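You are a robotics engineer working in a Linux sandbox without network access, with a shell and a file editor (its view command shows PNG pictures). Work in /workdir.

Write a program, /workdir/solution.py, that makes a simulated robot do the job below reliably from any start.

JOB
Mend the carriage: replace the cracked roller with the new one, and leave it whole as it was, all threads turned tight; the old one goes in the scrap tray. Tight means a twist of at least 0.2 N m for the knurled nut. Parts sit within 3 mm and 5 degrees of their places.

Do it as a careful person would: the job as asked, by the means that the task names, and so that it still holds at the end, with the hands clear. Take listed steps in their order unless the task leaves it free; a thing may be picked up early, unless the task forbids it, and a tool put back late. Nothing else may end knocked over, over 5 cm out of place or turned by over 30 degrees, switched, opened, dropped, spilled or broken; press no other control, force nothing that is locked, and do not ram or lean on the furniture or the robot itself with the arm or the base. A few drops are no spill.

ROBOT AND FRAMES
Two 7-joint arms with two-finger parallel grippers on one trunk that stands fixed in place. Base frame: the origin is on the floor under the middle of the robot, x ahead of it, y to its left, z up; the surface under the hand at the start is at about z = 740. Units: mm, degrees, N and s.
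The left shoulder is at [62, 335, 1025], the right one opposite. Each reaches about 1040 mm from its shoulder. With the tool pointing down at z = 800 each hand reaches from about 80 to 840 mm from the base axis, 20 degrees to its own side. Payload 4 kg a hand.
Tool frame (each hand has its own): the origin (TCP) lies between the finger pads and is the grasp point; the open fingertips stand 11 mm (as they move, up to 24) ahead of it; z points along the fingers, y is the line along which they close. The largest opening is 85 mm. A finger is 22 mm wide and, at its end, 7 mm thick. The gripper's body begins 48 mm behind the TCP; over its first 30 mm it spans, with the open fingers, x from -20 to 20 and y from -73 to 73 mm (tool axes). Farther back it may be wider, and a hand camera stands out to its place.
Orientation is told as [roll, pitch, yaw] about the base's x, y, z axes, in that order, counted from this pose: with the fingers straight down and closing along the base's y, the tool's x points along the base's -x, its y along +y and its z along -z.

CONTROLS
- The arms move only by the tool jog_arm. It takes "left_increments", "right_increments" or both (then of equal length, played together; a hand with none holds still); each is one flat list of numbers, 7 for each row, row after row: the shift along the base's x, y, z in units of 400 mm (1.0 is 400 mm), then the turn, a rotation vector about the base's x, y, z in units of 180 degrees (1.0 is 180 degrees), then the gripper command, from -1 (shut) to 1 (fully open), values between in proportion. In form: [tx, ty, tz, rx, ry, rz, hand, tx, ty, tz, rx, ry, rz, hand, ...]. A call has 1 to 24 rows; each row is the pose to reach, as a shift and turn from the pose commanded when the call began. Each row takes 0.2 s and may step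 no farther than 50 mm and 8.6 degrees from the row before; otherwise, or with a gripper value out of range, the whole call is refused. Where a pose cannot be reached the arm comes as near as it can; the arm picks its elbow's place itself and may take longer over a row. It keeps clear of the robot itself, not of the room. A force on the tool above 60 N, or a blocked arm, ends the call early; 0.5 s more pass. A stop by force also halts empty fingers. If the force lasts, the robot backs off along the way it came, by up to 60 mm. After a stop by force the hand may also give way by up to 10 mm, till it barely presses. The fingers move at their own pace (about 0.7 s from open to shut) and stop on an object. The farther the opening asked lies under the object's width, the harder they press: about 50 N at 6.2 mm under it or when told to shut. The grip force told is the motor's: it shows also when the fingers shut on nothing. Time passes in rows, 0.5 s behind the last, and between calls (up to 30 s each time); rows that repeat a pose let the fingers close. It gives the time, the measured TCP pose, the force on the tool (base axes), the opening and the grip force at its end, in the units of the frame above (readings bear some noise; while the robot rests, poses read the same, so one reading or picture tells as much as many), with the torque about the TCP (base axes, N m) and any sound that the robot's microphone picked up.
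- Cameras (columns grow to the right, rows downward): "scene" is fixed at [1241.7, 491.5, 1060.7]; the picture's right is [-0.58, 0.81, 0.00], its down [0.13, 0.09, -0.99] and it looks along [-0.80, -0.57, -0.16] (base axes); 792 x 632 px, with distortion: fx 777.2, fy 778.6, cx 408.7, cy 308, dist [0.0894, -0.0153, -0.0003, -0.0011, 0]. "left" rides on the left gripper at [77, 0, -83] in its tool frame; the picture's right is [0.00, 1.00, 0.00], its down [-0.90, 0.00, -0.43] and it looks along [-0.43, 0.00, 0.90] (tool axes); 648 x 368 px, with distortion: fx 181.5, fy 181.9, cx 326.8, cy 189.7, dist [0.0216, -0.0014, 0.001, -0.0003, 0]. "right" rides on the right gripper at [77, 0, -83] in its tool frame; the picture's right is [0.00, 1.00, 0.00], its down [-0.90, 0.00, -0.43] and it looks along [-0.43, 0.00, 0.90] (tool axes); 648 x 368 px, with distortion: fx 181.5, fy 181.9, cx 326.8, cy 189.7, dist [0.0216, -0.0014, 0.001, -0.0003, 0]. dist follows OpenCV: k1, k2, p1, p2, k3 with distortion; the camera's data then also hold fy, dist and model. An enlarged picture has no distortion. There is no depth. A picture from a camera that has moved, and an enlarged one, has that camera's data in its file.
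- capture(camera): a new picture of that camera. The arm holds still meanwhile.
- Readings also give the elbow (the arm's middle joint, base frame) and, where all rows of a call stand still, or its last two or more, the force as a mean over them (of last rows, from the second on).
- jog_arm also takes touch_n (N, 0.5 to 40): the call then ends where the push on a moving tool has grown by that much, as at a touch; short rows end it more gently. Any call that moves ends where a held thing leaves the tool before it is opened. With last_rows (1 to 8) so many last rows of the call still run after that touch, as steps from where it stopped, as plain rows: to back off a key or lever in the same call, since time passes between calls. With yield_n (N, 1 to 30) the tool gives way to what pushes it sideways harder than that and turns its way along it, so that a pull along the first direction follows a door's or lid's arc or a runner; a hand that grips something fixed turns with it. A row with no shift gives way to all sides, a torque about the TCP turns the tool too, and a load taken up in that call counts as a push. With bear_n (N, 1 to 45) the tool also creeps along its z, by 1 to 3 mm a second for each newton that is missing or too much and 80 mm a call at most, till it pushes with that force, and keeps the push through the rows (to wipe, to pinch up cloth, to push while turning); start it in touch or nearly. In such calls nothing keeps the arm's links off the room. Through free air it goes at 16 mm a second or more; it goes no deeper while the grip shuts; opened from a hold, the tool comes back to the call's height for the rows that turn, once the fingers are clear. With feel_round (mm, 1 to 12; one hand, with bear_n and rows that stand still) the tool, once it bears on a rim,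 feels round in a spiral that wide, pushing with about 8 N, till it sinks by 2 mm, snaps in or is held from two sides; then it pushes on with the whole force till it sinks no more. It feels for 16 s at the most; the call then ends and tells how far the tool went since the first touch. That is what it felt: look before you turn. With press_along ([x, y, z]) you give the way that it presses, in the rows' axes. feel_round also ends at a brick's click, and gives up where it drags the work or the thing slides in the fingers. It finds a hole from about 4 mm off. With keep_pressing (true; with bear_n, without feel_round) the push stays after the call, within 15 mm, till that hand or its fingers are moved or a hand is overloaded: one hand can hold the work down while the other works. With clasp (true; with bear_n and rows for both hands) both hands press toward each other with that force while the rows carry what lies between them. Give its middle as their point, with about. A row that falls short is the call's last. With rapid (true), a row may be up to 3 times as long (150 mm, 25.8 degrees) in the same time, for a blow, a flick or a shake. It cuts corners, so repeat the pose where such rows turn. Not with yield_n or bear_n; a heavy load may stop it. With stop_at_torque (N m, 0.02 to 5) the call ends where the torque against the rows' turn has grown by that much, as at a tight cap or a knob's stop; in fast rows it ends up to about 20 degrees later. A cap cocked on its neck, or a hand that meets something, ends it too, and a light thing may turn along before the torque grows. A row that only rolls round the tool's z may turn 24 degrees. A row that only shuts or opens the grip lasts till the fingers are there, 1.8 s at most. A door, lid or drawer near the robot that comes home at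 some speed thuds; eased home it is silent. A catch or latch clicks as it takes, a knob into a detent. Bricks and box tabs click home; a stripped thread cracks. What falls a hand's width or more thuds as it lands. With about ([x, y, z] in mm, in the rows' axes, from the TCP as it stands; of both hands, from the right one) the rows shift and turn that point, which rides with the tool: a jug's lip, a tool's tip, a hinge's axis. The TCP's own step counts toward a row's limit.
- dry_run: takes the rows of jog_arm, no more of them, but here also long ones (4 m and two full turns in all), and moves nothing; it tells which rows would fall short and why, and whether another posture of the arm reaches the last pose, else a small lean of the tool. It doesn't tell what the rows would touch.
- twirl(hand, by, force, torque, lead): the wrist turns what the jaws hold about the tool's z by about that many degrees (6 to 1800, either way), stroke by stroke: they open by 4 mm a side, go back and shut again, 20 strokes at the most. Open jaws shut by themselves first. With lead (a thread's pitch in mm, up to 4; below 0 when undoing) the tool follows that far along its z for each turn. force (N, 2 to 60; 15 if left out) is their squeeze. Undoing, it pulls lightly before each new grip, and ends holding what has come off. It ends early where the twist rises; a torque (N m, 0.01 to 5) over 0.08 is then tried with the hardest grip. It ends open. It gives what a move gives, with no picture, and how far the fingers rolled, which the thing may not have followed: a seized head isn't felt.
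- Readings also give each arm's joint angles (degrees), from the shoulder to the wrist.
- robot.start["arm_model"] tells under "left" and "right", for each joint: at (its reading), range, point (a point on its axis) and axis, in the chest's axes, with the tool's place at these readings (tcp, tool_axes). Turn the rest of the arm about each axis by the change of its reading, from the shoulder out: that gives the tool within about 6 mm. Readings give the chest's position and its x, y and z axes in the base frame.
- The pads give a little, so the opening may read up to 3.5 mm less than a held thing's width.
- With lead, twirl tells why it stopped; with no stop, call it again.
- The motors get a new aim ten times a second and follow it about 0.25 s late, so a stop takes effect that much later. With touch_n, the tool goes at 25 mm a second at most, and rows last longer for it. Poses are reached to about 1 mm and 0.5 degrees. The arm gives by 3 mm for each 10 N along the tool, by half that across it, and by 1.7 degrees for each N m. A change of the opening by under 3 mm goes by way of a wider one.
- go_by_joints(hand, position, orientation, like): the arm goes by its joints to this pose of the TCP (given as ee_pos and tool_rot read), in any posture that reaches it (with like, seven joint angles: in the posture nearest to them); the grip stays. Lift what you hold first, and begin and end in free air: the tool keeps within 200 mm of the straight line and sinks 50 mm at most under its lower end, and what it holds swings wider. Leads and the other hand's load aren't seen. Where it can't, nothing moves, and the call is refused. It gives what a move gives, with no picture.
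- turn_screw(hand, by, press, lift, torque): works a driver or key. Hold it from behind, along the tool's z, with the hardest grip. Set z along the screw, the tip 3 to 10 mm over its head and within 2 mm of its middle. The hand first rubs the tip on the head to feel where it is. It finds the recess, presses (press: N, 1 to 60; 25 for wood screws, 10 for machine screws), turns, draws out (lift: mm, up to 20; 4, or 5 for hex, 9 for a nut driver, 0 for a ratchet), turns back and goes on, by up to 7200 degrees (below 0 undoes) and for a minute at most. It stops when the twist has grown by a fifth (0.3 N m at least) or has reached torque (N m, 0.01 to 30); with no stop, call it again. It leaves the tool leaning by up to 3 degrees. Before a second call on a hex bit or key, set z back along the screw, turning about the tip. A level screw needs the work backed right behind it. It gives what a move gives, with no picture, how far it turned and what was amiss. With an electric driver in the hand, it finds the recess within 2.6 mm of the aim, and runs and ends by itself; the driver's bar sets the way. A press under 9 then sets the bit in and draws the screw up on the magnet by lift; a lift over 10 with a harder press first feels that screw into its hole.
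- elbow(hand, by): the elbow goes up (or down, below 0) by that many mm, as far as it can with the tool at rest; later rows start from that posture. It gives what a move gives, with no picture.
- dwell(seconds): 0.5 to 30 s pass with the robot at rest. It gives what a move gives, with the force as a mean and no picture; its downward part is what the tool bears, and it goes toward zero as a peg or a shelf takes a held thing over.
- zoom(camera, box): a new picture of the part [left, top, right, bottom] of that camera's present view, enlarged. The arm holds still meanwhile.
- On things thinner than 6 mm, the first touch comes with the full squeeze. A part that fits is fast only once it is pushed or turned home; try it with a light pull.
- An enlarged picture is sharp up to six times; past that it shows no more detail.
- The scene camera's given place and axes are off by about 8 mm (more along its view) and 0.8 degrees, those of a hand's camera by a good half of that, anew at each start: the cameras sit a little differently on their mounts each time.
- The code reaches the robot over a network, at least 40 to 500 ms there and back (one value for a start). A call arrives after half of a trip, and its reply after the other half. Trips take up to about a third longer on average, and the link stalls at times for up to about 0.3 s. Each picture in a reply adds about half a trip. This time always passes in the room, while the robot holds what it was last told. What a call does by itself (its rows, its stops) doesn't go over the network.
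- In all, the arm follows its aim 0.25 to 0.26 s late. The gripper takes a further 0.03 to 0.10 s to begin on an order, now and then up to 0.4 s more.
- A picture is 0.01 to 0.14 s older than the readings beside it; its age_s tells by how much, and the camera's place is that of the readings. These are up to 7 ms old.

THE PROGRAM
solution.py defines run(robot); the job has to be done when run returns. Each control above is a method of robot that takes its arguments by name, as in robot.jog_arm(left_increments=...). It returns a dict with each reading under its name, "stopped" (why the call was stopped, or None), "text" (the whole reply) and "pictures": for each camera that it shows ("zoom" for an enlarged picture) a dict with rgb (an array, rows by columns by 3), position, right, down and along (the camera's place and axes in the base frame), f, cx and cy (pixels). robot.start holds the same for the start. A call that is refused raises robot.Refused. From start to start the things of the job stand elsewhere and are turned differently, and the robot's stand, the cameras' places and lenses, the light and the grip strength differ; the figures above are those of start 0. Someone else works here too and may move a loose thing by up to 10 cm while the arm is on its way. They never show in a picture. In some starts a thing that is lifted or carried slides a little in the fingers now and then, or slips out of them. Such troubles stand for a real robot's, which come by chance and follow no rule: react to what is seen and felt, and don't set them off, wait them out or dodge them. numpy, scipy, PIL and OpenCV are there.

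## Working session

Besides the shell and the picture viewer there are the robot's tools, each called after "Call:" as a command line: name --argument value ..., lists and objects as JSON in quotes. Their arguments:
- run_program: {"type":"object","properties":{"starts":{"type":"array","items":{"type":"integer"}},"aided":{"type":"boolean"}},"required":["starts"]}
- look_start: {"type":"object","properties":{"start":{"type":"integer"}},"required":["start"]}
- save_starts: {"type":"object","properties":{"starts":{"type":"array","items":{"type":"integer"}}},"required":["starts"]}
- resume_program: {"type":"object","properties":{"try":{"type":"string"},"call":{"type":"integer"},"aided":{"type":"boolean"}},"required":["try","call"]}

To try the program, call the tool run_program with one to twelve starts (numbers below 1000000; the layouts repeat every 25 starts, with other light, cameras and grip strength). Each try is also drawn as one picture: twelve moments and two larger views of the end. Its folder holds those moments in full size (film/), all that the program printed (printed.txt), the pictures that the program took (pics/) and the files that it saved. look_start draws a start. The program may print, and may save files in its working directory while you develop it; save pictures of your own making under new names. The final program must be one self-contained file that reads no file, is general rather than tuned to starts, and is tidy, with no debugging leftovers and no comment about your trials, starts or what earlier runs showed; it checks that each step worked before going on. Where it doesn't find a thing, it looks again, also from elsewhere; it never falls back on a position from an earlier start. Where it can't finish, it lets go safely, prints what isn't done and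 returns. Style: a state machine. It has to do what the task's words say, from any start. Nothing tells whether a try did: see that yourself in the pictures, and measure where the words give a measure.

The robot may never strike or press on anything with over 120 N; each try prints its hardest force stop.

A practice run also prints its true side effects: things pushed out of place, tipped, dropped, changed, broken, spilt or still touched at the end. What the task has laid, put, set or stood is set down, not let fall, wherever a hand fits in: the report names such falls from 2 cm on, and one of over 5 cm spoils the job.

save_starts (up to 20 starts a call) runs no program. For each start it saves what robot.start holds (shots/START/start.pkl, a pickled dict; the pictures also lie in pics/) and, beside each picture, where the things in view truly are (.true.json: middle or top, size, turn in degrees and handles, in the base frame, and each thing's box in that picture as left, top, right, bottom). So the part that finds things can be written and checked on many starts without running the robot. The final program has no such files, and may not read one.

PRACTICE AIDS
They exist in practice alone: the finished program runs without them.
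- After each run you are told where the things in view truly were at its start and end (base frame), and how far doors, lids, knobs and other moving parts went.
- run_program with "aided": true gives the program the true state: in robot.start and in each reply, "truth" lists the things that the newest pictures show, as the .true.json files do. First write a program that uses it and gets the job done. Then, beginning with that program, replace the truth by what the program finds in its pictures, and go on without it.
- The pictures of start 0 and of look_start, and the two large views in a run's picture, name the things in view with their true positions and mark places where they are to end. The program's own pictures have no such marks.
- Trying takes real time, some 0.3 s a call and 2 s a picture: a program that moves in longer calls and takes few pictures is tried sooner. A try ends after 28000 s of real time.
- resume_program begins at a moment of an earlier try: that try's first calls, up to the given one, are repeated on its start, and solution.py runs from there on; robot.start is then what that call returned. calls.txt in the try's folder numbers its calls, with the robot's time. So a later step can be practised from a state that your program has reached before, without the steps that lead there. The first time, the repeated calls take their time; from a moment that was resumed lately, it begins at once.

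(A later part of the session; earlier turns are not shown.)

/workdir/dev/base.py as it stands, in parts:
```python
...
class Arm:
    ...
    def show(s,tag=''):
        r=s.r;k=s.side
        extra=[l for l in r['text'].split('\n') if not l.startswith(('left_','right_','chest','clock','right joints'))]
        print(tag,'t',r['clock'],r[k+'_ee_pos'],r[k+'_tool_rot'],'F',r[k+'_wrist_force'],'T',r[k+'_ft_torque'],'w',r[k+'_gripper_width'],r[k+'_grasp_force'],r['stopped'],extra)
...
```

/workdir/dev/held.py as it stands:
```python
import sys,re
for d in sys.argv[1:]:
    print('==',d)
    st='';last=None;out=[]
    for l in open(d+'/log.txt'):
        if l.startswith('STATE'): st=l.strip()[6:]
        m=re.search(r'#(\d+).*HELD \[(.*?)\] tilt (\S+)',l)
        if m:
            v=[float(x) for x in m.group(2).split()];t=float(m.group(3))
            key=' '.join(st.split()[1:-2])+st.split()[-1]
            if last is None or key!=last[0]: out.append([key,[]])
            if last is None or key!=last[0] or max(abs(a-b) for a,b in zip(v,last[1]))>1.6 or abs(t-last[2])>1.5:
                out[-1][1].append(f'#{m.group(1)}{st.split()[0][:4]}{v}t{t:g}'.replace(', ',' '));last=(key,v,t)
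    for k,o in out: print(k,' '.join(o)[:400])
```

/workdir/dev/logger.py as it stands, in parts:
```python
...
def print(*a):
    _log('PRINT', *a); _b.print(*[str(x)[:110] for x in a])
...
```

Call:
run_program --starts '[0,1,2,3,5,6,7,10,11,25,29,31]' --aided true

```text
start 0: the program ran to its end; ended at 1227 s after 551 calls; force stops 0; side effects: none; picture: runs/008_start0/film.png
truly, at the start (base frame, mm): roller middle [822.0, -137.0, 747.0], turned -26.0 degrees; brass collar middle [668.0, -80.0, 789.0], turned -180.0 degrees; roller middle [572.0, -80.0, 775.0], turned -180.0 degrees; brass collar middle [572.0, -80.0, 789.0], turned -180.0 degrees; roller middle [668.0, -134.0, 775.0], turned -180.0 degrees; brass collar middle [668.0, -134.0, 789.0], turned -180.0 degrees; roller middle [572.0, -134.0, 775.0], turned -180.0 degrees; brass collar middle [572.0, -134.0, 789.0], turned -180.0 degrees; carriage cover middle [620.0, -107.0, 804.0], turned -180.0 degrees; belt clamp middle [620.0, -107.0, 817.0], turned -180.0 degrees; knurled nut middle [647.0, -107.0, 830.0], turned -180.0 degrees; thread cap middle [647.0, -107.0, 852.0], turned -180.0 degrees; knurled nut middle [593.0, -107.0, 830.0], turned -180.0 degrees; thread cap middle [593.0, -107.0, 852.0], turned -180.0 degrees; cracked roller middle [668.0, -80.0, 775.0], turned -180.0 degrees; scrap tray top [432.0, 37.0, 744.0], turned -86.0 degrees
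truly, at the end (base frame, mm): roller middle [668.0, -80.0, 775.0], turned -16.0 degrees; brass collar middle [668.0, -80.0, 789.0], turned 130.0 degrees; roller middle [572.0, -80.0, 775.0], turned -180.0 degrees; brass collar middle [572.0, -80.0, 789.0], turned -180.0 degrees; roller middle [668.0, -134.0, 775.0], turned -180.0 degrees; brass collar middle [668.0, -134.0, 789.0], turned -180.0 degrees; roller middle [572.0, -134.0, 775.0], turned -180.0 degrees; brass collar middle [572.0, -134.0, 789.0], turned -180.0 degrees; carriage cover middle [621.0, -107.0, 804.0], turned 180.0 degrees; belt clamp middle [620.0, -107.0, 817.0], turned 179.0 degrees; knurled nut middle [647.0, -107.0, 830.0], turned 38.0 degrees; thread cap middle [647.0, -107.0, 852.0], turned -170.0 degrees; knurled nut middle [593.0, -107.0, 830.0], turned -1.0 degrees; thread cap middle [593.0, -107.0, 852.0], turned -170.0 degrees; cracked roller middle [431.0, 36.0, 751.0], turned 134.0 degrees; scrap tray top [432.0, 37.0, 744.0], turned -86.0 degrees
screw: the nut does not get tight
The carriage is mended; the cracked roller is in the scrap tray.

start 1: the program ran to its end; ended at 1045 s after 502 calls; force stops 0; side effects: none; picture: runs/008_start1/film.png
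truly, at the start (base frame, mm): roller middle [846.0, -64.0, 747.0], turned 114.0 degrees; brass collar middle [718.0, -80.0, 789.0], turned -180.0 degrees; roller middle [622.0, -80.0, 775.0], turned -180.0 degrees; brass collar middle [622.0, -80.0, 789.0], turned -180.0 degrees; roller middle [718.0, -134.0, 775.0], turned -180.0 degrees; brass collar middle [718.0, -134.0, 789.0], turned -180.0 degrees; roller middle [622.0, -134.0, 775.0], turned -180.0 degrees; brass collar middle [622.0, -134.0, 789.0], turned -180.0 degrees; carriage cover middle [670.0, -107.0, 804.0], turned -180.0 degrees; belt clamp middle [670.0, -107.0, 817.0], turned -180.0 degrees; knurled nut middle [697.0, -107.0, 830.0], turned -180.0 degrees; thread cap middle [697.0, -107.0, 852.0], turned -180.0 degrees; knurled nut middle [643.0, -107.0, 830.0], turned -180.0 degrees; thread cap middle [643.0, -107.0, 852.0], turned -180.0 degrees; cracked roller middle [718.0, -80.0, 775.0], turned -180.0 degrees; scrap tray top [480.0, 4.0, 744.0], turned 164.0 degrees
truly, at the end (base frame, mm): roller middle [718.0, -79.0, 775.0], turned 123.0 degrees; brass collar middle [718.0, -80.0, 789.0], turned 161.0 degrees; roller middle [622.0, -80.0, 775.0], turned -180.0 degrees; brass collar middle [622.0, -80.0, 789.0], turned -180.0 degrees; roller middle [718.0, -134.0, 775.0], turned -180.0 degrees; brass collar middle [718.0, -134.0, 789.0], turned -180.0 degrees; roller middle [622.0, -134.0, 775.0], turned -180.0 degrees; brass collar middle [622.0, -134.0, 789.0], turned -180.0 degrees; carriage cover middle [671.0, -107.0, 804.0], turned 180.0 degrees; belt clamp middle [671.0, -107.0, 817.0], turned 180.0 degrees; knurled nut middle [697.0, -107.0, 830.0], turned 40.0 degrees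; thread cap middle [697.0, -106.0, 853.0], turned -179.0 degrees; knurled nut middle [643.0, -107.0, 830.0], turned -13.0 degrees; thread cap middle [643.0, -107.0, 852.0], turned -171.0 degrees; cracked roller middle [480.0, 5.0, 751.0], turned -157.0 degrees; scrap tray top [481.0, 4.0, 744.0], turned 164.0 degrees
The carriage is mended; the cracked roller is in the scrap tray.

start 2: the program ran to its end; ended at 939 s after 483 calls; force stops 0; side effects: none; picture: runs/008_start2/film.png
truly, at the start (base frame, mm): roller middle [759.0, 66.0, 747.0], turned -43.0 degrees; brass collar middle [668.0, -30.0, 789.0], turned 180.0 degrees; roller middle [572.0, -30.0, 775.0], turned -180.0 degrees; brass collar middle [572.0, -30.0, 789.0], turned 180.0 degrees; roller middle [668.0, -84.0, 775.0], turned -180.0 degrees; brass collar middle [668.0, -84.0, 789.0], turned 180.0 degrees; roller middle [572.0, -84.0, 775.0], turned -180.0 degrees; brass collar middle [572.0, -84.0, 789.0], turned 180.0 degrees; carriage cover middle [620.0, -57.0, 804.0], turned -180.0 degrees; belt clamp middle [620.0, -57.0, 817.0], turned -180.0 degrees; knurled nut middle [647.0, -57.0, 830.0], turned -180.0 degrees; thread cap middle [647.0, -57.0, 852.0], turned -180.0 degrees; knurled nut middle [593.0, -57.0, 830.0], turned 180.0 degrees; thread cap middle [593.0, -57.0, 852.0], turned -180.0 degrees; cracked roller middle [668.0, -30.0, 775.0], turned -180.0 degrees; scrap tray top [441.0, 35.0, 744.0], turned -177.0 degrees
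truly, at the end (base frame, mm): roller middle [668.0, -30.0, 775.0], turned 7.0 degrees; brass collar middle [668.0, -30.0, 789.0], turned 0.0 degrees; roller middle [572.0, -30.0, 775.0], turned -180.0 degrees; brass collar middle [572.0, -30.0, 789.0], turned 180.0 degrees; roller middle [668.0, -84.0, 775.0], turned -180.0 degrees; brass collar middle [668.0, -84.0, 789.0], turned 180.0 degrees; roller middle [572.0, -84.0, 775.0], turned -180.0 degrees; brass collar middle [572.0, -84.0, 789.0], turned 180.0 degrees; carriage cover middle [621.0, -57.0, 804.0], turned 180.0 degrees; belt clamp middle [620.0, -57.0, 817.0], turned 180.0 degrees; knurled nut middle [647.0, -57.0, 830.0], turned 18.0 degrees; thread cap middle [647.0, -57.0, 852.0], turned -180.0 degrees; knurled nut middle [593.0, -57.0, 830.0], turned -10.0 degrees; thread cap middle [593.0, -57.0, 852.0], turned -140.0 degrees; cracked roller middle [440.0, 35.0, 751.0], turned -167.0 degrees; scrap tray top [441.0, 35.0, 744.0], turned -177.0 degrees
The carriage is mended; the cracked roller is in the scrap tray.

start 3: the program ran to its end; ended at 993 s after 480 calls; force stops 0; side effects: none; picture: runs/008_start3/film.png
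truly, at the start (base frame, mm): roller middle [600.0, 83.0, 747.0], turned 38.0 degrees; brass collar middle [718.0, -80.0, 789.0], turned -180.0 degrees; roller middle [622.0, -80.0, 775.0], turned -180.0 degrees; brass collar middle [622.0, -80.0, 789.0], turned -180.0 degrees; roller middle [718.0, -134.0, 775.0], turned -180.0 degrees; brass collar middle [718.0, -134.0, 789.0], turned -180.0 degrees; roller middle [622.0, -134.0, 775.0], turned -180.0 degrees; brass collar middle [622.0, -134.0, 789.0], turned -180.0 degrees; carriage cover middle [670.0, -107.0, 804.0], turned -180.0 degrees; belt clamp middle [670.0, -107.0, 817.0], turned -180.0 degrees; knurled nut middle [697.0, -107.0, 830.0], turned -180.0 degrees; thread cap middle [697.0, -107.0, 852.0], turned -180.0 degrees; knurled nut middle [643.0, -107.0, 830.0], turned -180.0 degrees; thread cap middle [643.0, -107.0, 852.0], turned -180.0 degrees; cracked roller middle [718.0, -80.0, 775.0], turned -180.0 degrees; scrap tray top [386.0, 11.0, 744.0], turned -155.0 degrees
truly, at the end (base frame, mm): roller middle [718.0, -80.0, 775.0], turned 8.0 degrees; brass collar middle [718.0, -80.0, 789.0], turned 178.0 degrees; roller middle [622.0, -80.0, 775.0], turned -180.0 degrees; brass collar middle [622.0, -80.0, 789.0], turned -180.0 degrees; roller middle [718.0, -134.0, 775.0], turned -180.0 degrees; brass collar middle [718.0, -134.0, 789.0], turned -180.0 degrees; roller middle [622.0, -134.0, 775.0], turned -180.0 degrees; brass collar middle [622.0, -134.0, 789.0], turned -180.0 degrees; carriage cover middle [670.0, -106.0, 804.0], turned 180.0 degrees; belt clamp middle [670.0, -106.0, 817.0], turned 180.0 degrees; knurled nut middle [697.0, -107.0, 830.0], turned 34.0 degrees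; thread cap middle [697.0, -107.0, 853.0], turned -180.0 degrees; knurled nut middle [643.0, -107.0, 830.0], turned 6.0 degrees; thread cap middle [643.0, -107.0, 852.0], turned -179.0 degrees; cracked roller middle [386.0, 11.0, 751.0], turned -148.0 degrees; scrap tray top [386.0, 11.0, 744.0], turned -155.0 degrees
The carriage is mended; the cracked roller is in the scrap tray.

start 5: the program ran to its end; ended at 1143 s after 552 calls; force stops 0; side effects: none; picture: runs/008_start5/film.png
truly, at the start (base frame, mm): roller middle [620.0, 89.0, 747.0], turned -63.0 degrees; brass collar middle [668.0, -30.0, 789.0], turned 180.0 degrees; roller middle [572.0, -30.0, 775.0], turned -180.0 degrees; brass collar middle [572.0, -30.0, 789.0], turned 180.0 degrees; roller middle [668.0, -84.0, 775.0], turned -180.0 degrees; roller middle [572.0, -84.0, 775.0], turned -180.0 degrees; brass collar middle [572.0, -84.0, 789.0], turned 180.0 degrees; carriage cover middle [620.0, -57.0, 804.0], turned -180.0 degrees; belt clamp middle [620.0, -57.0, 817.0], turned -180.0 degrees; knurled nut middle [647.0, -57.0, 830.0], turned -180.0 degrees; thread cap middle [647.0, -57.0, 852.0], turned -180.0 degrees; knurled nut middle [593.0, -57.0, 830.0], turned 180.0 degrees; thread cap middle [593.0, -57.0, 852.0], turned -180.0 degrees; cracked roller middle [668.0, -30.0, 775.0], turned -180.0 degrees; scrap tray top [406.0, -47.0, 744.0], turned 166.0 degrees; leaflet middle [557.0, -294.0, 873.0], turned 166.0 degrees
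truly, at the end (base frame, mm): roller middle [668.0, -30.0, 775.0], turned -73.0 degrees; brass collar middle [668.0, -30.0, 789.0], turned 170.0 degrees; roller middle [572.0, -30.0, 775.0], turned -180.0 degrees; brass collar middle [572.0, -30.0, 789.0], turned 180.0 degrees; roller middle [668.0, -84.0, 775.0], turned -180.0 degrees; roller middle [572.0, -84.0, 775.0], turned -180.0 degrees; brass collar middle [572.0, -84.0, 789.0], turned 180.0 degrees; carriage cover middle [621.0, -57.0, 804.0], turned 180.0 degrees; belt clamp middle [620.0, -56.0, 817.0], turned 180.0 degrees; knurled nut middle [647.0, -57.0, 830.0], turned 37.0 degrees; thread cap middle [647.0, -57.0, 852.0], turned -170.0 degrees; knurled nut middle [593.0, -57.0, 830.0], turned -33.0 degrees; thread cap middle [593.0, -57.0, 852.0], turned 40.0 degrees; cracked roller middle [407.0, -47.0, 751.0], turned -155.0 degrees; scrap tray top [406.0, -47.0, 744.0], turned 166.0 degrees; leaflet middle [557.0, -294.0, 873.0], turned 166.0 degrees
screw: the nut does not get tight
The carriage is mended; the cracked roller is in the scrap tray.

start 6: the program ran to its end; ended at 30 s after 23 calls; force stops 0; side effects: none; picture: runs/008_start6/film.png
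truly, at the start (base frame, mm): roller middle [787.0, -1.0, 747.0], turned -80.0 degrees; brass collar middle [718.0, -130.0, 789.0], turned 180.0 degrees; roller middle [622.0, -130.0, 775.0], turned -180.0 degrees; brass collar middle [622.0, -130.0, 789.0], turned 180.0 degrees; roller middle [718.0, -184.0, 775.0], turned -180.0 degrees; brass collar middle [718.0, -184.0, 789.0], turned 180.0 degrees; roller middle [622.0, -184.0, 775.0], turned -180.0 degrees; brass collar middle [622.0, -184.0, 789.0], turned 180.0 degrees; carriage cover middle [670.0, -157.0, 804.0], turned -180.0 degrees; belt clamp middle [670.0, -157.0, 817.0], turned -180.0 degrees; knurled nut middle [697.0, -157.0, 830.0], turned -180.0 degrees; thread cap middle [697.0, -157.0, 852.0], turned -180.0 degrees; knurled nut middle [643.0, -157.0, 830.0], turned 180.0 degrees; thread cap middle [643.0, -157.0, 852.0], turned -180.0 degrees; cracked roller middle [718.0, -130.0, 775.0], turned -180.0 degrees; scrap tray top [376.0, -158.0, 744.0], turned 170.0 degrees
truly, at the end (base frame, mm): roller middle [787.0, -1.0, 747.0], turned -80.0 degrees; brass collar middle [718.0, -130.0, 789.0], turned 180.0 degrees; roller middle [622.0, -130.0, 775.0], turned -180.0 degrees; brass collar middle [622.0, -130.0, 789.0], turned 180.0 degrees; roller middle [718.0, -184.0, 775.0], turned -180.0 degrees; brass collar middle [718.0, -184.0, 789.0], turned 180.0 degrees; roller middle [622.0, -184.0, 775.0], turned -180.0 degrees; brass collar middle [622.0, -184.0, 789.0], turned 180.0 degrees; carriage cover middle [670.0, -157.0, 804.0], turned -180.0 degrees; belt clamp middle [670.0, -157.0, 817.0], turned -180.0 degrees; knurled nut middle [697.0, -157.0, 830.0], turned -180.0 degrees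; thread cap middle [697.0, -157.0, 852.0], turned -180.0 degrees; knurled nut middle [643.0, -157.0, 830.0], turned 180.0 degrees; thread cap middle [643.0, -157.0, 852.0], turned -180.0 degrees; cracked roller middle [718.0, -130.0, 775.0], turned -180.0 degrees; scrap tray top [376.0, -158.0, 744.0], turned 170.0 degrees
survey: a pose was out of reach
survey: a pose was out of reach
survey: a pose was out of reach
survey: a pose was out of reach
survey: a pose was out of reach
survey: a pose was out of reach
survey: a pose was out of reach
Not done: the carriage was not made out, and nothing was touched.

start 7: the program ran to its end; ended at 1761 s after 823 calls; force stops 0; side effects: none; picture: runs/008_start7/film.png
truly, at the start (base frame, mm): roller middle [486.0, 18.0, 747.0], turned 72.0 degrees; brass collar middle [668.0, -130.0, 789.0], turned -180.0 degrees; roller middle [572.0, -130.0, 775.0], turned -180.0 degrees; brass collar middle [572.0, -130.0, 789.0], turned -180.0 degrees; roller middle [668.0, -184.0, 775.0], turned -180.0 degrees; brass collar middle [668.0, -184.0, 789.0], turned -180.0 degrees; roller middle [572.0, -184.0, 775.0], turned -180.0 degrees; brass collar middle [572.0, -184.0, 789.0], turned -180.0 degrees; carriage cover middle [620.0, -157.0, 804.0], turned -180.0 degrees; belt clamp middle [620.0, -157.0, 817.0], turned -180.0 degrees; knurled nut middle [647.0, -157.0, 830.0], turned -180.0 degrees; thread cap middle [647.0, -157.0, 852.0], turned -180.0 degrees; knurled nut middle [593.0, -157.0, 830.0], turned -180.0 degrees; thread cap middle [593.0, -157.0, 852.0], turned -180.0 degrees; cracked roller middle [668.0, -130.0, 775.0], turned -180.0 degrees; scrap tray top [306.0, -176.0, 744.0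], turned 145.0 degrees
truly, at the end (base frame, mm): roller middle [668.0, -129.0, 775.0], turned 92.0 degrees; brass collar middle [668.0, -130.0, 789.0], turned 180.0 degrees; roller middle [572.0, -130.0, 775.0], turned -180.0 degrees; brass collar middle [572.0, -130.0, 789.0], turned -180.0 degrees; roller middle [668.0, -184.0, 775.0], turned -180.0 degrees; brass collar middle [668.0, -184.0, 789.0], turned -180.0 degrees; roller middle [572.0, -184.0, 775.0], turned -180.0 degrees; carriage cover middle [620.0, -157.0, 804.0], turned 179.0 degrees; belt clamp middle [620.0, -157.0, 817.0], turned 179.0 degrees; knurled nut middle [646.0, -157.0, 830.0], turned 94.0 degrees; thread cap middle [669.0, -58.0, 748.0], turned 180.0 degrees; knurled nut middle [517.0, -234.0, 748.0], turned 59.0 degrees; thread cap middle [606.0, -66.0, 748.0], turned -180.0 degrees; cracked roller middle [307.0, -177.0, 751.0], turned -175.0 degrees; scrap tray top [306.0, -176.0, 744.0], turned 145.0 degrees; leaflet middle [548.0, -408.0, 873.0], turned -172.0 degrees
park: stopped in row 11 (right hand): the held thing left the tool; the commanded pose is now the measured one
screw: the nut does not get tight
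screw: the nut does not get tight
screw: the nut does not get tight
screw: the nut does not get tight
screw: the nut does not get tight
screw: the nut does not get tight
screw: the nut does not get tight
Not done: the knurled nut is not found, to be put in the carriage.
Not done: the knurled nut is on the table, to be put in the carriage.
Not done: the thread cap is on the table, to be put in the carriage.
Not done: the thread cap is on the table, to be put in the carriage.

start 10: the program ran to its end; ended at 27 s after 23 calls; force stops 0; side effects: none; picture: runs/008_start10/film.png
truly, at the start (base frame, mm): roller middle [552.0, -173.0, 747.0], turned -80.0 degrees; brass collar middle [668.0, -80.0, 789.0], turned -180.0 degrees; roller middle [572.0, -80.0, 775.0], turned -180.0 degrees; brass collar middle [572.0, -80.0, 789.0], turned -180.0 degrees; roller middle [668.0, -134.0, 775.0], turned -180.0 degrees; brass collar middle [668.0, -134.0, 789.0], turned -180.0 degrees; roller middle [572.0, -134.0, 775.0], turned -180.0 degrees; brass collar middle [572.0, -134.0, 789.0], turned -180.0 degrees; carriage cover middle [620.0, -107.0, 804.0], turned -180.0 degrees; belt clamp middle [620.0, -107.0, 817.0], turned -180.0 degrees; knurled nut middle [647.0, -107.0, 830.0], turned -180.0 degrees; thread cap middle [647.0, -107.0, 852.0], turned -180.0 degrees; knurled nut middle [593.0, -107.0, 830.0], turned -180.0 degrees; thread cap middle [593.0, -107.0, 852.0], turned -180.0 degrees; cracked roller middle [668.0, -80.0, 775.0], turned -180.0 degrees; scrap tray top [427.0, -150.0, 744.0], turned -158.0 degrees
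truly, at the end (base frame, mm): roller middle [552.0, -173.0, 747.0], turned -80.0 degrees; brass collar middle [668.0, -80.0, 789.0], turned -180.0 degrees; roller middle [572.0, -80.0, 775.0], turned -180.0 degrees; brass collar middle [572.0, -80.0, 789.0], turned -180.0 degrees; roller middle [668.0, -134.0, 775.0], turned -180.0 degrees; brass collar middle [668.0, -134.0, 789.0], turned -180.0 degrees; roller middle [572.0, -134.0, 775.0], turned -180.0 degrees; brass collar middle [572.0, -134.0, 789.0], turned -180.0 degrees; carriage cover middle [620.0, -107.0, 804.0], turned -180.0 degrees; belt clamp middle [620.0, -107.0, 817.0], turned -180.0 degrees; knurled nut middle [647.0, -107.0, 830.0], turned -180.0 degrees; thread cap middle [647.0, -107.0, 852.0], turned -180.0 degrees; knurled nut middle [593.0, -107.0, 830.0], turned -180.0 degrees; thread cap middle [593.0, -107.0, 852.0], turned -180.0 degrees; cracked roller middle [668.0, -80.0, 775.0], turned -180.0 degrees; scrap tray top [427.0, -150.0, 744.0], turned -158.0 degrees
survey: a pose was out of reach
survey: a pose was out of reach
survey: a pose was out of reach
survey: a pose was out of reach
survey: a pose was out of reach
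survey: a pose was out of reach
survey: a pose was out of reach
Not done: the carriage was not made out, and nothing was touched.

start 11: the program ran to its end; ended at 1029 s after 522 calls; force stops 0; side effects: none; picture: runs/008_start11/film.png
truly, at the start (base frame, mm): roller middle [845.0, -100.0, 747.0], turned 158.0 degrees; brass collar middle [668.0, -80.0, 789.0], turned -180.0 degrees; roller middle [572.0, -80.0, 775.0], turned -180.0 degrees; brass collar middle [572.0, -80.0, 789.0], turned -180.0 degrees; roller middle [668.0, -134.0, 775.0], turned -180.0 degrees; brass collar middle [668.0, -134.0, 789.0], turned -180.0 degrees; roller middle [572.0, -134.0, 775.0], turned -180.0 degrees; brass collar middle [572.0, -134.0, 789.0], turned -180.0 degrees; carriage cover middle [620.0, -107.0, 804.0], turned -180.0 degrees; belt clamp middle [620.0, -107.0, 817.0], turned -180.0 degrees; knurled nut middle [647.0, -107.0, 830.0], turned -180.0 degrees; thread cap middle [647.0, -107.0, 852.0], turned -180.0 degrees; knurled nut middle [593.0, -107.0, 830.0], turned -180.0 degrees; thread cap middle [593.0, -107.0, 852.0], turned -180.0 degrees; cracked roller middle [668.0, -80.0, 775.0], turned -180.0 degrees; scrap tray top [405.0, -11.0, 744.0], turned -159.0 degrees
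truly, at the end (base frame, mm): roller middle [668.0, -80.0, 775.0], turned 158.0 degrees; brass collar middle [668.0, -80.0, 789.0], turned -159.0 degrees; roller middle [572.0, -80.0, 775.0], turned -180.0 degrees; brass collar middle [572.0, -80.0, 789.0], turned -180.0 degrees; roller middle [668.0, -134.0, 775.0], turned -180.0 degrees; brass collar middle [668.0, -134.0, 789.0], turned -180.0 degrees; roller middle [572.0, -134.0, 775.0], turned -180.0 degrees; brass collar middle [572.0, -134.0, 789.0], turned -180.0 degrees; carriage cover middle [620.0, -106.0, 804.0], turned 180.0 degrees; belt clamp middle [621.0, -107.0, 817.0], turned 179.0 degrees; knurled nut middle [647.0, -107.0, 830.0], turned 34.0 degrees; thread cap middle [647.0, -107.0, 852.0], turned -179.0 degrees; knurled nut middle [593.0, -107.0, 830.0], turned 56.0 degrees; thread cap middle [593.0, -107.0, 852.0], turned -180.0 degrees; cracked roller middle [405.0, -11.0, 751.0], turned -139.0 degrees; scrap tray top [405.0, -11.0, 744.0], turned -159.0 degrees
park: stopped in row 16 (right hand): the held thing left the tool; the commanded pose is now the measured one
grasp: the knurled nut is not where it was
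The carriage is mended; the cracked roller is in the scrap tray.

start 25: the program ran to its end; ended at 913 s after 473 calls; force stops 0; side effects: none; picture: runs/008_start25/film.png
truly, at the start (base frame, mm): roller middle [822.0, -137.0, 747.0], turned -26.0 degrees; brass collar middle [668.0, -80.0, 789.0], turned -180.0 degrees; roller middle [572.0, -80.0, 775.0], turned -180.0 degrees; brass collar middle [572.0, -80.0, 789.0], turned -180.0 degrees; roller middle [668.0, -134.0, 775.0], turned -180.0 degrees; brass collar middle [668.0, -134.0, 789.0], turned -180.0 degrees; roller middle [572.0, -134.0, 775.0], turned -180.0 degrees; carriage cover middle [620.0, -107.0, 804.0], turned -180.0 degrees; belt clamp middle [620.0, -107.0, 817.0], turned -180.0 degrees; knurled nut middle [647.0, -107.0, 830.0], turned -180.0 degrees; thread cap middle [647.0, -107.0, 852.0], turned -180.0 degrees; knurled nut middle [593.0, -107.0, 830.0], turned -180.0 degrees; thread cap middle [593.0, -107.0, 852.0], turned -180.0 degrees; cracked roller middle [668.0, -80.0, 775.0], turned -180.0 degrees; scrap tray top [432.0, 37.0, 744.0], turned -86.0 degrees; leaflet middle [572.0, -308.0, 873.0], turned -173.0 degrees
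truly, at the end (base frame, mm): roller middle [668.0, -79.0, 775.0], turned 24.0 degrees; brass collar middle [668.0, -79.0, 789.0], turned -139.0 degrees; roller middle [572.0, -80.0, 775.0], turned -180.0 degrees; brass collar middle [572.0, -80.0, 789.0], turned -180.0 degrees; roller middle [668.0, -134.0, 775.0], turned -180.0 degrees; brass collar middle [668.0, -134.0, 789.0], turned -180.0 degrees; roller middle [572.0, -134.0, 775.0], turned -180.0 degrees; brass collar middle [572.0, -134.0, 789.0], turned -180.0 degrees; carriage cover middle [621.0, -107.0, 804.0], turned -180.0 degrees; belt clamp middle [621.0, -107.0, 817.0], turned -180.0 degrees; knurled nut middle [647.0, -107.0, 830.0], turned 38.0 degrees; thread cap middle [647.0, -107.0, 852.0], turned -170.0 degrees; knurled nut middle [593.0, -107.0, 830.0], turned -11.0 degrees; thread cap middle [593.0, -107.0, 852.0], turned 180.0 degrees; cracked roller middle [430.0, 36.0, 751.0], turned 104.0 degrees; scrap tray top [432.0, 37.0, 744.0], turned -86.0 degrees
The carriage is mended; the cracked roller is in the scrap tray.

start 29: the program ran to its end; ended at 33 s after 23 calls; force stops 0; side effects: none; picture: runs/008_start29/film.png
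truly, at the start (base frame, mm): roller middle [697.0, -228.0, 747.0], turned -79.0 degrees; brass collar middle [668.0, -80.0, 789.0], turned -180.0 degrees; roller middle [572.0, -80.0, 775.0], turned -180.0 degrees; brass collar middle [572.0, -80.0, 789.0], turned -180.0 degrees; roller middle [668.0, -134.0, 775.0], turned -180.0 degrees; brass collar middle [668.0, -134.0, 789.0], turned -180.0 degrees; roller middle [572.0, -134.0, 775.0], turned -180.0 degrees; brass collar middle [572.0, -134.0, 789.0], turned -180.0 degrees; carriage cover middle [620.0, -107.0, 804.0], turned -180.0 degrees; belt clamp middle [620.0, -107.0, 817.0], turned -180.0 degrees; knurled nut middle [647.0, -107.0, 830.0], turned -180.0 degrees; thread cap middle [647.0, -107.0, 852.0], turned -180.0 degrees; knurled nut middle [593.0, -107.0, 830.0], turned -180.0 degrees; thread cap middle [593.0, -107.0, 852.0], turned -180.0 degrees; cracked roller middle [668.0, -80.0, 775.0], turned -180.0 degrees; scrap tray top [447.0, -190.0, 744.0], turned -154.0 degrees
truly, at the end (base frame, mm): roller middle [697.0, -228.0, 747.0], turned -79.0 degrees; brass collar middle [668.0, -80.0, 789.0], turned -180.0 degrees; roller middle [572.0, -80.0, 775.0], turned -180.0 degrees; brass collar middle [572.0, -80.0, 789.0], turned -180.0 degrees; roller middle [668.0, -134.0, 775.0], turned -180.0 degrees; brass collar middle [668.0, -134.0, 789.0], turned -180.0 degrees; roller middle [572.0, -134.0, 775.0], turned -180.0 degrees; brass collar middle [572.0, -134.0, 789.0], turned -180.0 degrees; carriage cover middle [620.0, -107.0, 804.0], turned -180.0 degrees; belt clamp middle [620.0, -107.0, 817.0], turned -180.0 degrees; knurled nut middle [647.0, -107.0, 830.0], turned -180.0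 degrees; thread cap middle [647.0, -107.0, 852.0], turned -180.0 degrees; knurled nut middle [593.0, -107.0, 830.0], turned -180.0 degrees; thread cap middle [593.0, -107.0, 852.0], turned -180.0 degrees; cracked roller middle [668.0, -80.0, 775.0], turned -180.0 degrees; scrap tray top [447.0, -190.0, 744.0], turned -154.0 degrees
survey: a pose was out of reach
survey: a pose was out of reach
survey: a pose was out of reach
survey: a pose was out of reach
survey: a pose was out of reach
survey: a pose was out of reach
survey: a pose was out of reach
Not done: the carriage was not made out, and nothing was touched.

start 31: the program ran to its end; ended at 25 s after 23 calls; force stops 0; side effects: none; picture: runs/008_start31/film.png
truly, at the start (base frame, mm): roller middle [787.0, 0.0, 747.0], turned -80.0 degrees; brass collar middle [718.0, -130.0, 789.0], turned -180.0 degrees; roller middle [622.0, -130.0, 775.0], turned -180.0 degrees; brass collar middle [622.0, -130.0, 789.0], turned -180.0 degrees; roller middle [718.0, -184.0, 775.0], turned -180.0 degrees; brass collar middle [718.0, -184.0, 789.0], turned -180.0 degrees; roller middle [622.0, -184.0, 775.0], turned -180.0 degrees; brass collar middle [622.0, -184.0, 789.0], turned -180.0 degrees; carriage cover middle [670.0, -157.0, 804.0], turned -180.0 degrees; belt clamp middle [670.0, -157.0, 817.0], turned -180.0 degrees; knurled nut middle [697.0, -157.0, 830.0], turned -180.0 degrees; thread cap middle [697.0, -157.0, 852.0], turned -180.0 degrees; knurled nut middle [643.0, -157.0, 830.0], turned -180.0 degrees; thread cap middle [643.0, -157.0, 852.0], turned -180.0 degrees; cracked roller middle [718.0, -130.0, 775.0], turned -180.0 degrees; scrap tray top [377.0, -158.0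, 744.0], turned 170.0 degrees
truly, at the end (base frame, mm): roller middle [787.0, 0.0, 747.0], turned -80.0 degrees; brass collar middle [718.0, -130.0, 789.0], turned -180.0 degrees; roller middle [622.0, -130.0, 775.0], turned -180.0 degrees; brass collar middle [622.0, -130.0, 789.0], turned -180.0 degrees; roller middle [718.0, -184.0, 775.0], turned -180.0 degrees; brass collar middle [718.0, -184.0, 789.0], turned -180.0 degrees; roller middle [622.0, -184.0, 775.0], turned -180.0 degrees; brass collar middle [622.0, -184.0, 789.0], turned -180.0 degrees; carriage cover middle [670.0, -157.0, 804.0], turned -180.0 degrees; belt clamp middle [670.0, -157.0, 817.0], turned -180.0 degrees; knurled nut middle [697.0, -157.0, 830.0], turned -180.0 degrees; thread cap middle [697.0, -157.0, 852.0], turned -180.0 degrees; knurled nut middle [643.0, -157.0, 830.0], turned -180.0 degrees; thread cap middle [643.0, -157.0, 852.0], turned -180.0 degrees; cracked roller middle [718.0, -130.0, 775.0], turned -180.0 degrees; scrap tray top [377.0, -158.0, 744.0], turned 170.0 degrees
survey: a pose was out of reach
survey: a pose was out of reach
survey: a pose was out of reach
survey: a pose was out of reach
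survey: a pose was out of reach
survey: a pose was out of reach
survey: a pose was out of reach
Not done: the carriage was not made out, and nothing was touched.
```

```bash
cd /workdir/runs; cat > ../dev/show.sh <<'E'
# show.sh run pattern nlines [occurrence]
f=/workdir/runs/$1/log.txt
n=$(grep -n -- "$2" $f | sed -n "${4:-1}p" | cut -d: -f1); b=${5:-0}
sed -n "$((n-b)),+$3p" $f | grep -v "dry_run every row" | sed "s/stopped in row/st/; s/(right hand): the force on the tool changed by as much as was asked.*li/TOUCH/; s/(right hand): the torque.*/TORQUE/; s/{'camera': 'right', 'box'//; s/jog_a //; s/'press_along': \[0, 0, -1\], //; s/  */ /g; s/\[ /[/g" | cut -c1-${W:-200}
E
python3 - <<'E'
import pickle
for s in (6,10,29,31):
    R=pickle.load(open(f'008_start{s}/rec.pkl','rb'))
    print('==',s)
    for name,k,r in R[:5]:
        if 'left_ee_pos' in r: print(name,[x for x in k],r['left_ee_pos'],r['right_ee_pos'],r['right_tool_rot'],r['right_joint angles'],[l[:200] for l in r['text'].split('\n') if 'reach' in l])
print(R[0][2]['arm_model']['right'])
E
```

```text
== 6
start [] [451.1, 89.5, 1129.8] [488.7, -393.1, 1061.2] [0.0, -0.1, 0.0] [28.5, 22.0, 54.7, 84.6, -18.0, 82.5, -153.5] []
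jog_arm ['left_increments'] [401.3, 420.0, 1120.4] [488.7, -393.0, 1061.2] [0.0, -0.1, 0.0] [28.5, 22.0, 54.7, 84.6, -18.0, 82.6, -153.5] []
jog_arm ['right_increments'] [401.3, 419.8, 1120.3] [488.6, -393.0, 1049.8] [0.0, -0.1, 0.0] [28.5, 22.4, 54.5, 86.3, -18.3, 80.7, -153.1] []
jog_arm ['right_increments'] [401.3, 419.9, 1120.3] [460.3, -222.0, 1050.7] [0.1, -0.3, -42.5] [59.1, 61.7, 121.7, 89.9, -57.9, 117.3, -175.4] ['right hand out of reach, approached as far as the arm can: row 6 (row 6: joint 6, 7 at its end (1 is at the shoulder); short by 11.0 mm and 3.0 degrees)']
jog_arm ['left_increments'] [401.3, 419.9, 1120.3] [460.3, -222.3, 1050.8] [0.1, -0.2, -42.4] [59.0, 61.6, 121.6, 89.9, -57.9, 117.3, -175.3] []
== 10
start [] [369.0, 73.1, 1143.2] [507.8, -413.6, 1085.3] [0.0, -0.1, 0.1] [26.3, 26.7, 61.1, 76.5, -23.2, 89.8, -147.9] []
jog_arm ['left_increments'] [404.1, 418.4, 1120.3] [507.6, -413.8, 1085.3] [0.0, -0.1, 0.1] [26.3, 26.7, 61.1, 76.5, -23.1, 89.8, -147.9] []
jog_arm ['right_increments'] [403.9, 417.9, 1120.3] [507.7, -413.8, 1049.9] [0.0, 0.0, 0.1] [26.7, 27.7, 60.5, 82.0, -24.0, 84.0, -146.6] []
jog_arm ['right_increments'] [403.8, 418.0, 1120.3] [469.3, -230.9, 1048.6] [-0.2, -0.3, -43.2] [56.9, 62.2, 121.0, 88.7, -58.6, 117.5, -175.5] ['right hand out of reach, approached as far as the arm can: row 6 (row 6: joint 6, 7 at its end (1 is at the shoulder); short by 9.0 mm and 2.0 degrees)']
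jog_arm ['left_increments'] [404.0, 417.9, 1120.2] [469.3, -231.0, 1048.7] [-0.2, 0.0, -43.1] [56.8, 62.0, 120.8, 88.6, -58.6, 117.6, -175.4] []
== 29
start [] [456.7, 54.1, 1144.8] [418.1, -347.3, 1138.2] [0.0, 0.0, 0.0] [60.4, 13.6, 81.9, 84.8, -13.5, 93.1, -159.5] []
jog_arm ['left_increments'] [402.9, 418.6, 1120.6] [418.1, -347.2, 1138.3] [0.0, 0.0, 0.0] [60.4, 13.7, 81.8, 84.8, -13.5, 93.1, -159.5] []
jog_arm ['right_increments'] [403.0, 418.5, 1120.6] [417.1, -346.5, 1050.4] [0.0, 0.0, 0.1] [59.0, 16.4, 79.7, 99.4, -16.5, 78.1, -156.1] []
jog_arm ['right_increments'] [402.9, 418.5, 1120.6] [422.0, -198.0, 1049.8] [-0.2, -0.3, -42.0] [66.0, 62.0, 125.0, 94.8, -54.7, 117.4, -175.2] ['right hand out of reach, approached as far as the arm can: row 6 (row 6: joint 6, 7 at its end (1 is at the shoulder); short by 11.0 mm and 3.0 degrees)']
jog_arm ['left_increments'] [403.0, 418.5, 1120.5] [422.0, -198.3, 1050.0] [-0.1, -0.2, -42.0] [65.9, 61.9, 124.9, 94.8, -54.7, 117.4, -175.2] []
== 31
start [] [454.7, 68.4, 1094.9] [533.1, -403.1, 1052.8] [0.0, -0.1, 0.1] [24.0, 29.8, 56.3, 76.8, -24.6, 85.9, -149.6] []
jog_arm ['left_increments'] [403.3, 420.9, 1119.4] [532.9, -403.2, 1052.7] [0.0, -0.1, 0.1] [24.0, 29.8, 56.3, 76.8, -24.6, 85.9, -149.6] []
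jog_arm ['right_increments'] [403.3, 420.5, 1119.5] [532.7, -403.3, 1050.3] [0.0, -0.1, 0.1] [24.0, 29.9, 56.3, 77.2, -24.6, 85.5, -149.5] []
jog_arm ['right_increments'] [403.3, 420.4, 1119.6] [484.9, -230.5, 1049.2] [0.2, -0.1, -40.9] [55.2, 61.9, 119.3, 86.1, -60.4, 117.4, -175.1] ['right hand out of reach, approached as far as the arm can: row 6 (row 6: joint 6, 7 at its end (1 is at the shoulder); short by 17.0 mm and 4.0 degrees)']
jog_arm ['left_increments'] [403.3, 420.4, 1119.6] [485.0, -230.8, 1049.2] [0.2, 0.0, -40.9] [55.1, 61.8, 119.2, 86.1, -60.4, 117.4, -175.1] []
{'at': [24.0, 29.83, 56.33, 76.83, -24.57, 85.86, -149.64], 'range': [[-175.0, 175.0], [-126.0, 126.0], [-175.0, 175.0], [2.0, 145.0], [-175.0, 175.0], [-117.0, 117.0], [-175.0, 175.0]], 'point': [[60.0, -330.0, -128.4], [62.2, -334.9, 0.0], [160.4, -298.2, 182.5], [258.8, -250.5, 362.4], [441.0, -350.4, 344.9], [532.3, -403.6, 337.4], [532.6, -403.4, 170.0]], 'axis': [[0.0, 0.0, 1.0], [-0.4068, 0.9135, 0.0], [-0.4544, -0.2024, -0.8675], [0.434, 0.8002, -0.414], [-0.861, 0.5037, 0.071], [0.505, 0.8631, 0.0008], [-0.0015, 0.0, 1.0]], 'slides': [False, False, False, False, False, False, False], 'tcp': [532.8, -403.4, 27.9], 'tool_axes': [[-1.0, -0.0005, -0.0015], [-0.0005, 1.0, 0.0], [0.0015, 0.0, -1.0]]}
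```

```bash
cd /workdir/runs; python3 ../dev/held.py 008_start{0,1,2,3,5,7,11,25} | awk 'NF>6 || /==/'
```

```text
== 008_start0
knurled nutSEAT #344lift[0.6 0.3 -0.2]t0 #346offe[-0.0 -0.2 3.4]t0 #348offe[0.4 -0.4 -0.2]t0
== 008_start1
thread capTABLE #31lift[0.1 0.4 0.4]t1 #51park[0.0 0.2 -1.3]t0
brass collarTABLE #214lift[0.4 0.1 3.3]t2 #218park[0.5 -0.1 -0.7]t2
brass collarSEAT #284lift[0.5 0.7 0.1]t0 #286offe[0.9 -0.4 2.5]t0 #288offe[0.6 -0.5 -1.0]t0
thread capSEAT #471lift[-0.4 -0.2 -0.2]t0 #490lift[1.3 0.1 0.2]t0
== 008_start2
== 008_start3
== 008_start5
== 008_start7
knurled nutTABLE #93unsc[0.1 -0.2 0.2]t0 #173park[47.3 -13.5 130.6]t180
== 008_start11
knurled nutTABLE #90unsc[0.5 -0.3 0.3]t0 #170park[-0.8 3.0 35.2]t0
brass collarTABLE #222lift[-0.4 -0.5 0.2]t1 #224park[-0.0 0.1 3.8]t1
knurled nutSEAT #348lift[0.2 0.2 -0.3]t0 #352offe[0.1 0.4 1.9]t0 #421lift[-0.1 -0.1 0.0]t1
== 008_start25
```

```bash
cd /workdir/runs; python3 - <<'E'
import pickle,numpy as np,glob
np.set_printoptions(suppress=True,linewidth=200,precision=0)
for d in sorted(glob.glob('00[78]_start*')):
    R=pickle.load(open(d+'/rec.pkl','rb'))
    J=np.array([r['right_joint angles'] for n,k,r in R if 'right_joint angles' in r])
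    i=next((i for i,(n,k,r) in enumerate(R) if n=='zoom'),1)
    print(d,'L',np.array(R[0][2]['left_joint angles']),'R',J[0],'st1',np.array(R[i-1][2]['right_joint angles']),'\n     min',J[3:].min(0),'max',J[3:].max(0), 'reach', sum('out of reach' in r['text'] for n,k,r in R))
E
```

```text
007_start4 L [ 12.  24. -30.  80.  12.  79. 138.] R [-37.  33. -77.  85.  32.  87. 140.] st1 [ 12.  30. -46.  75.  21.  84.  34.] 
     min [ -18.   23.  -72.   39.  -58.   36. -118.] max [ 54.  74.  71. 112.  60.  99. 135.] reach 0
007_start8 L [  9.  20. -29.  80.  10.  83. 142.] R [-25.  17. -62.  83.  15.  88. 144.] st1 [ 18.  27. -35.  75.  15.  82.  38.] 
     min [ -12.   16.  -70.   39.  -58.   23. -124.] max [ 56.  75.  71. 131.  66.  98. 135.] reach 0
007_start9 L [ 18.  22. -21.  75.   8.  85. 142.] R [-38.  19. -75.  89.  19.  86. 142.] st1 [ 15.  28. -41.  75.  18.  83.  36.] 
     min [ -13.   27.  -68.   23.  -56.  -50. -124.] max [ 45.  84.  66. 138.  61.  98. 153.] reach 0
008_start0 L [ 21.  23. -18.  75.   7.  83. 141.] R [-37.  26. -69.  80.  24.  90. 150.] st1 [ 15.  28. -40.  75.  18.  83.  36.] 
     min [  -7.   27.  -76.   37.  -59.   22. -122.] max [ 53.  74.  71. 126.  65. 102. 135.] reach 0
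008_start1 L [  7.  15. -25.  74.   6.  93. 150.] R [-44.  22. -68.  88.  21.  83. 156.] st1 [ 16.  28. -39.  75.  18.  83.  36.] 
     min [ -17.   27.  -68.   26.  -59.  -30. -124.] max [ 46.  79.  69. 145.  62. 103. 146.] reach 0
008_start10 L [ 45.  12.   8.  75.  -2.  93. 142.] R [  26.   27.   61.   76.  -23.   90. -148.] st1 [  26.   27.   61.   76.  -23.   90. -148.] 
     min [  57.   62.  121.   88.  -59.  117. -176.] max [  58.   62.  122.   90.  -58.  118. -175.] reach 7
008_start11 L [ 16.  21. -22.  74.   8.  86. 143.] R [-36.  26. -68.  82.  24.  87. 150.] st1 [ 15.  28. -40.  75.  18.  83.  36.] 
     min [  -6.   21.  -70.   27.  -59.   19. -116.] max [ 54.  76.  73. 102.  61. 101. 134.] reach 0
008_start2 L [ -7.  16. -39.  89.  10.  79. 147.] R [ -5.  16. -40.  80.  10.  88. 146.] st1 [ 26.  25. -21.  75.   9.  81.  44.] 
     min [  -9.   24.  -69.   29.  -58.   28. -124.] max [ 55.  74.  70. 115.  59.  99. 135.] reach 0
008_start25 L [  8.  20. -31.  72.  10.  91. 143.] R [-24.  13. -54.  80.  10.  92. 151.] st1 [ 20.  27. -32.  75.  14.  82.  40.] 
     min [ -15.   25.  -71.   37.  -58.   -8. -115.] max [ 58.  74.  70. 135.  63.  97. 135.] reach 0
008_start29 L [ 28.  25. -12.  57.   5.  98. 142.] R [  60.   14.   82.   85.  -14.   93. -160.] st1 [  60.   14.   82.   85.  -14.   93. -160.] 
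     min [  66.   62.  125.   95.  -55.  117. -176.] max [  66.   62.  125.   95.  -55.  117. -175.] reach 7
008_start3 L [ -8.  18. -45.  80.  12.  87. 143.] R [-14.  15. -48.  80.  11.  90. 148.] st1 [ 22.  26. -27.  75.  11.  82.  42.] 
     min [ -12.   25.  -68.   23.  -57.   38. -124.] max [ 46.  76.  68. 104.  64. 101. 143.] reach 0
008_start31 L [ 21.  24. -20.  69.   8.  89. 140.] R [  24.   30.   56.   77.  -25.   86. -150.] st1 [  24.   30.   56.   77.  -25.   86. -150.] 
     min [  55.   62.  119.   86.  -60.  117. -176.] max [  56.   62.  120.   88.  -60.  118. -175.] reach 7
008_start5 L [  4.  11. -22.  80.   4.  90. 155.] R [-12.  28. -46.  80.  20.  80. 146.] st1 [ 22.  26. -27.  76.  12.  82.  41.] 
     min [   0.   25.  -73.   32.  -57.   37. -124.] max [ 55.  72.  69. 105.  64.  97. 135.] reach 0
008_start6 L [ 20.  22. -19.  66.   7.  94. 143.] R [  28.   22.   55.   85.  -18.   82. -154.] st1 [  28.   22.   55.   85.  -18.   82. -154.] 
     min [  59.   62.  122.   90.  -58.  117. -176.] max [  60.   62.  122.   92.  -58.  117. -175.] reach 7
008_start7 L [ 19.  22. -20.  74.   7.  85. 142.] R [-45.  34. -86.  85.  33.  92. 142.] st1 [ 11.  31. -49.  75.  23.  84.  33.] 
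     min [ -23.   10.  -72.   39.  -59.   16. -118.] max [ 51.  69.  74. 135.  63. 105. 138.] reach 0
```

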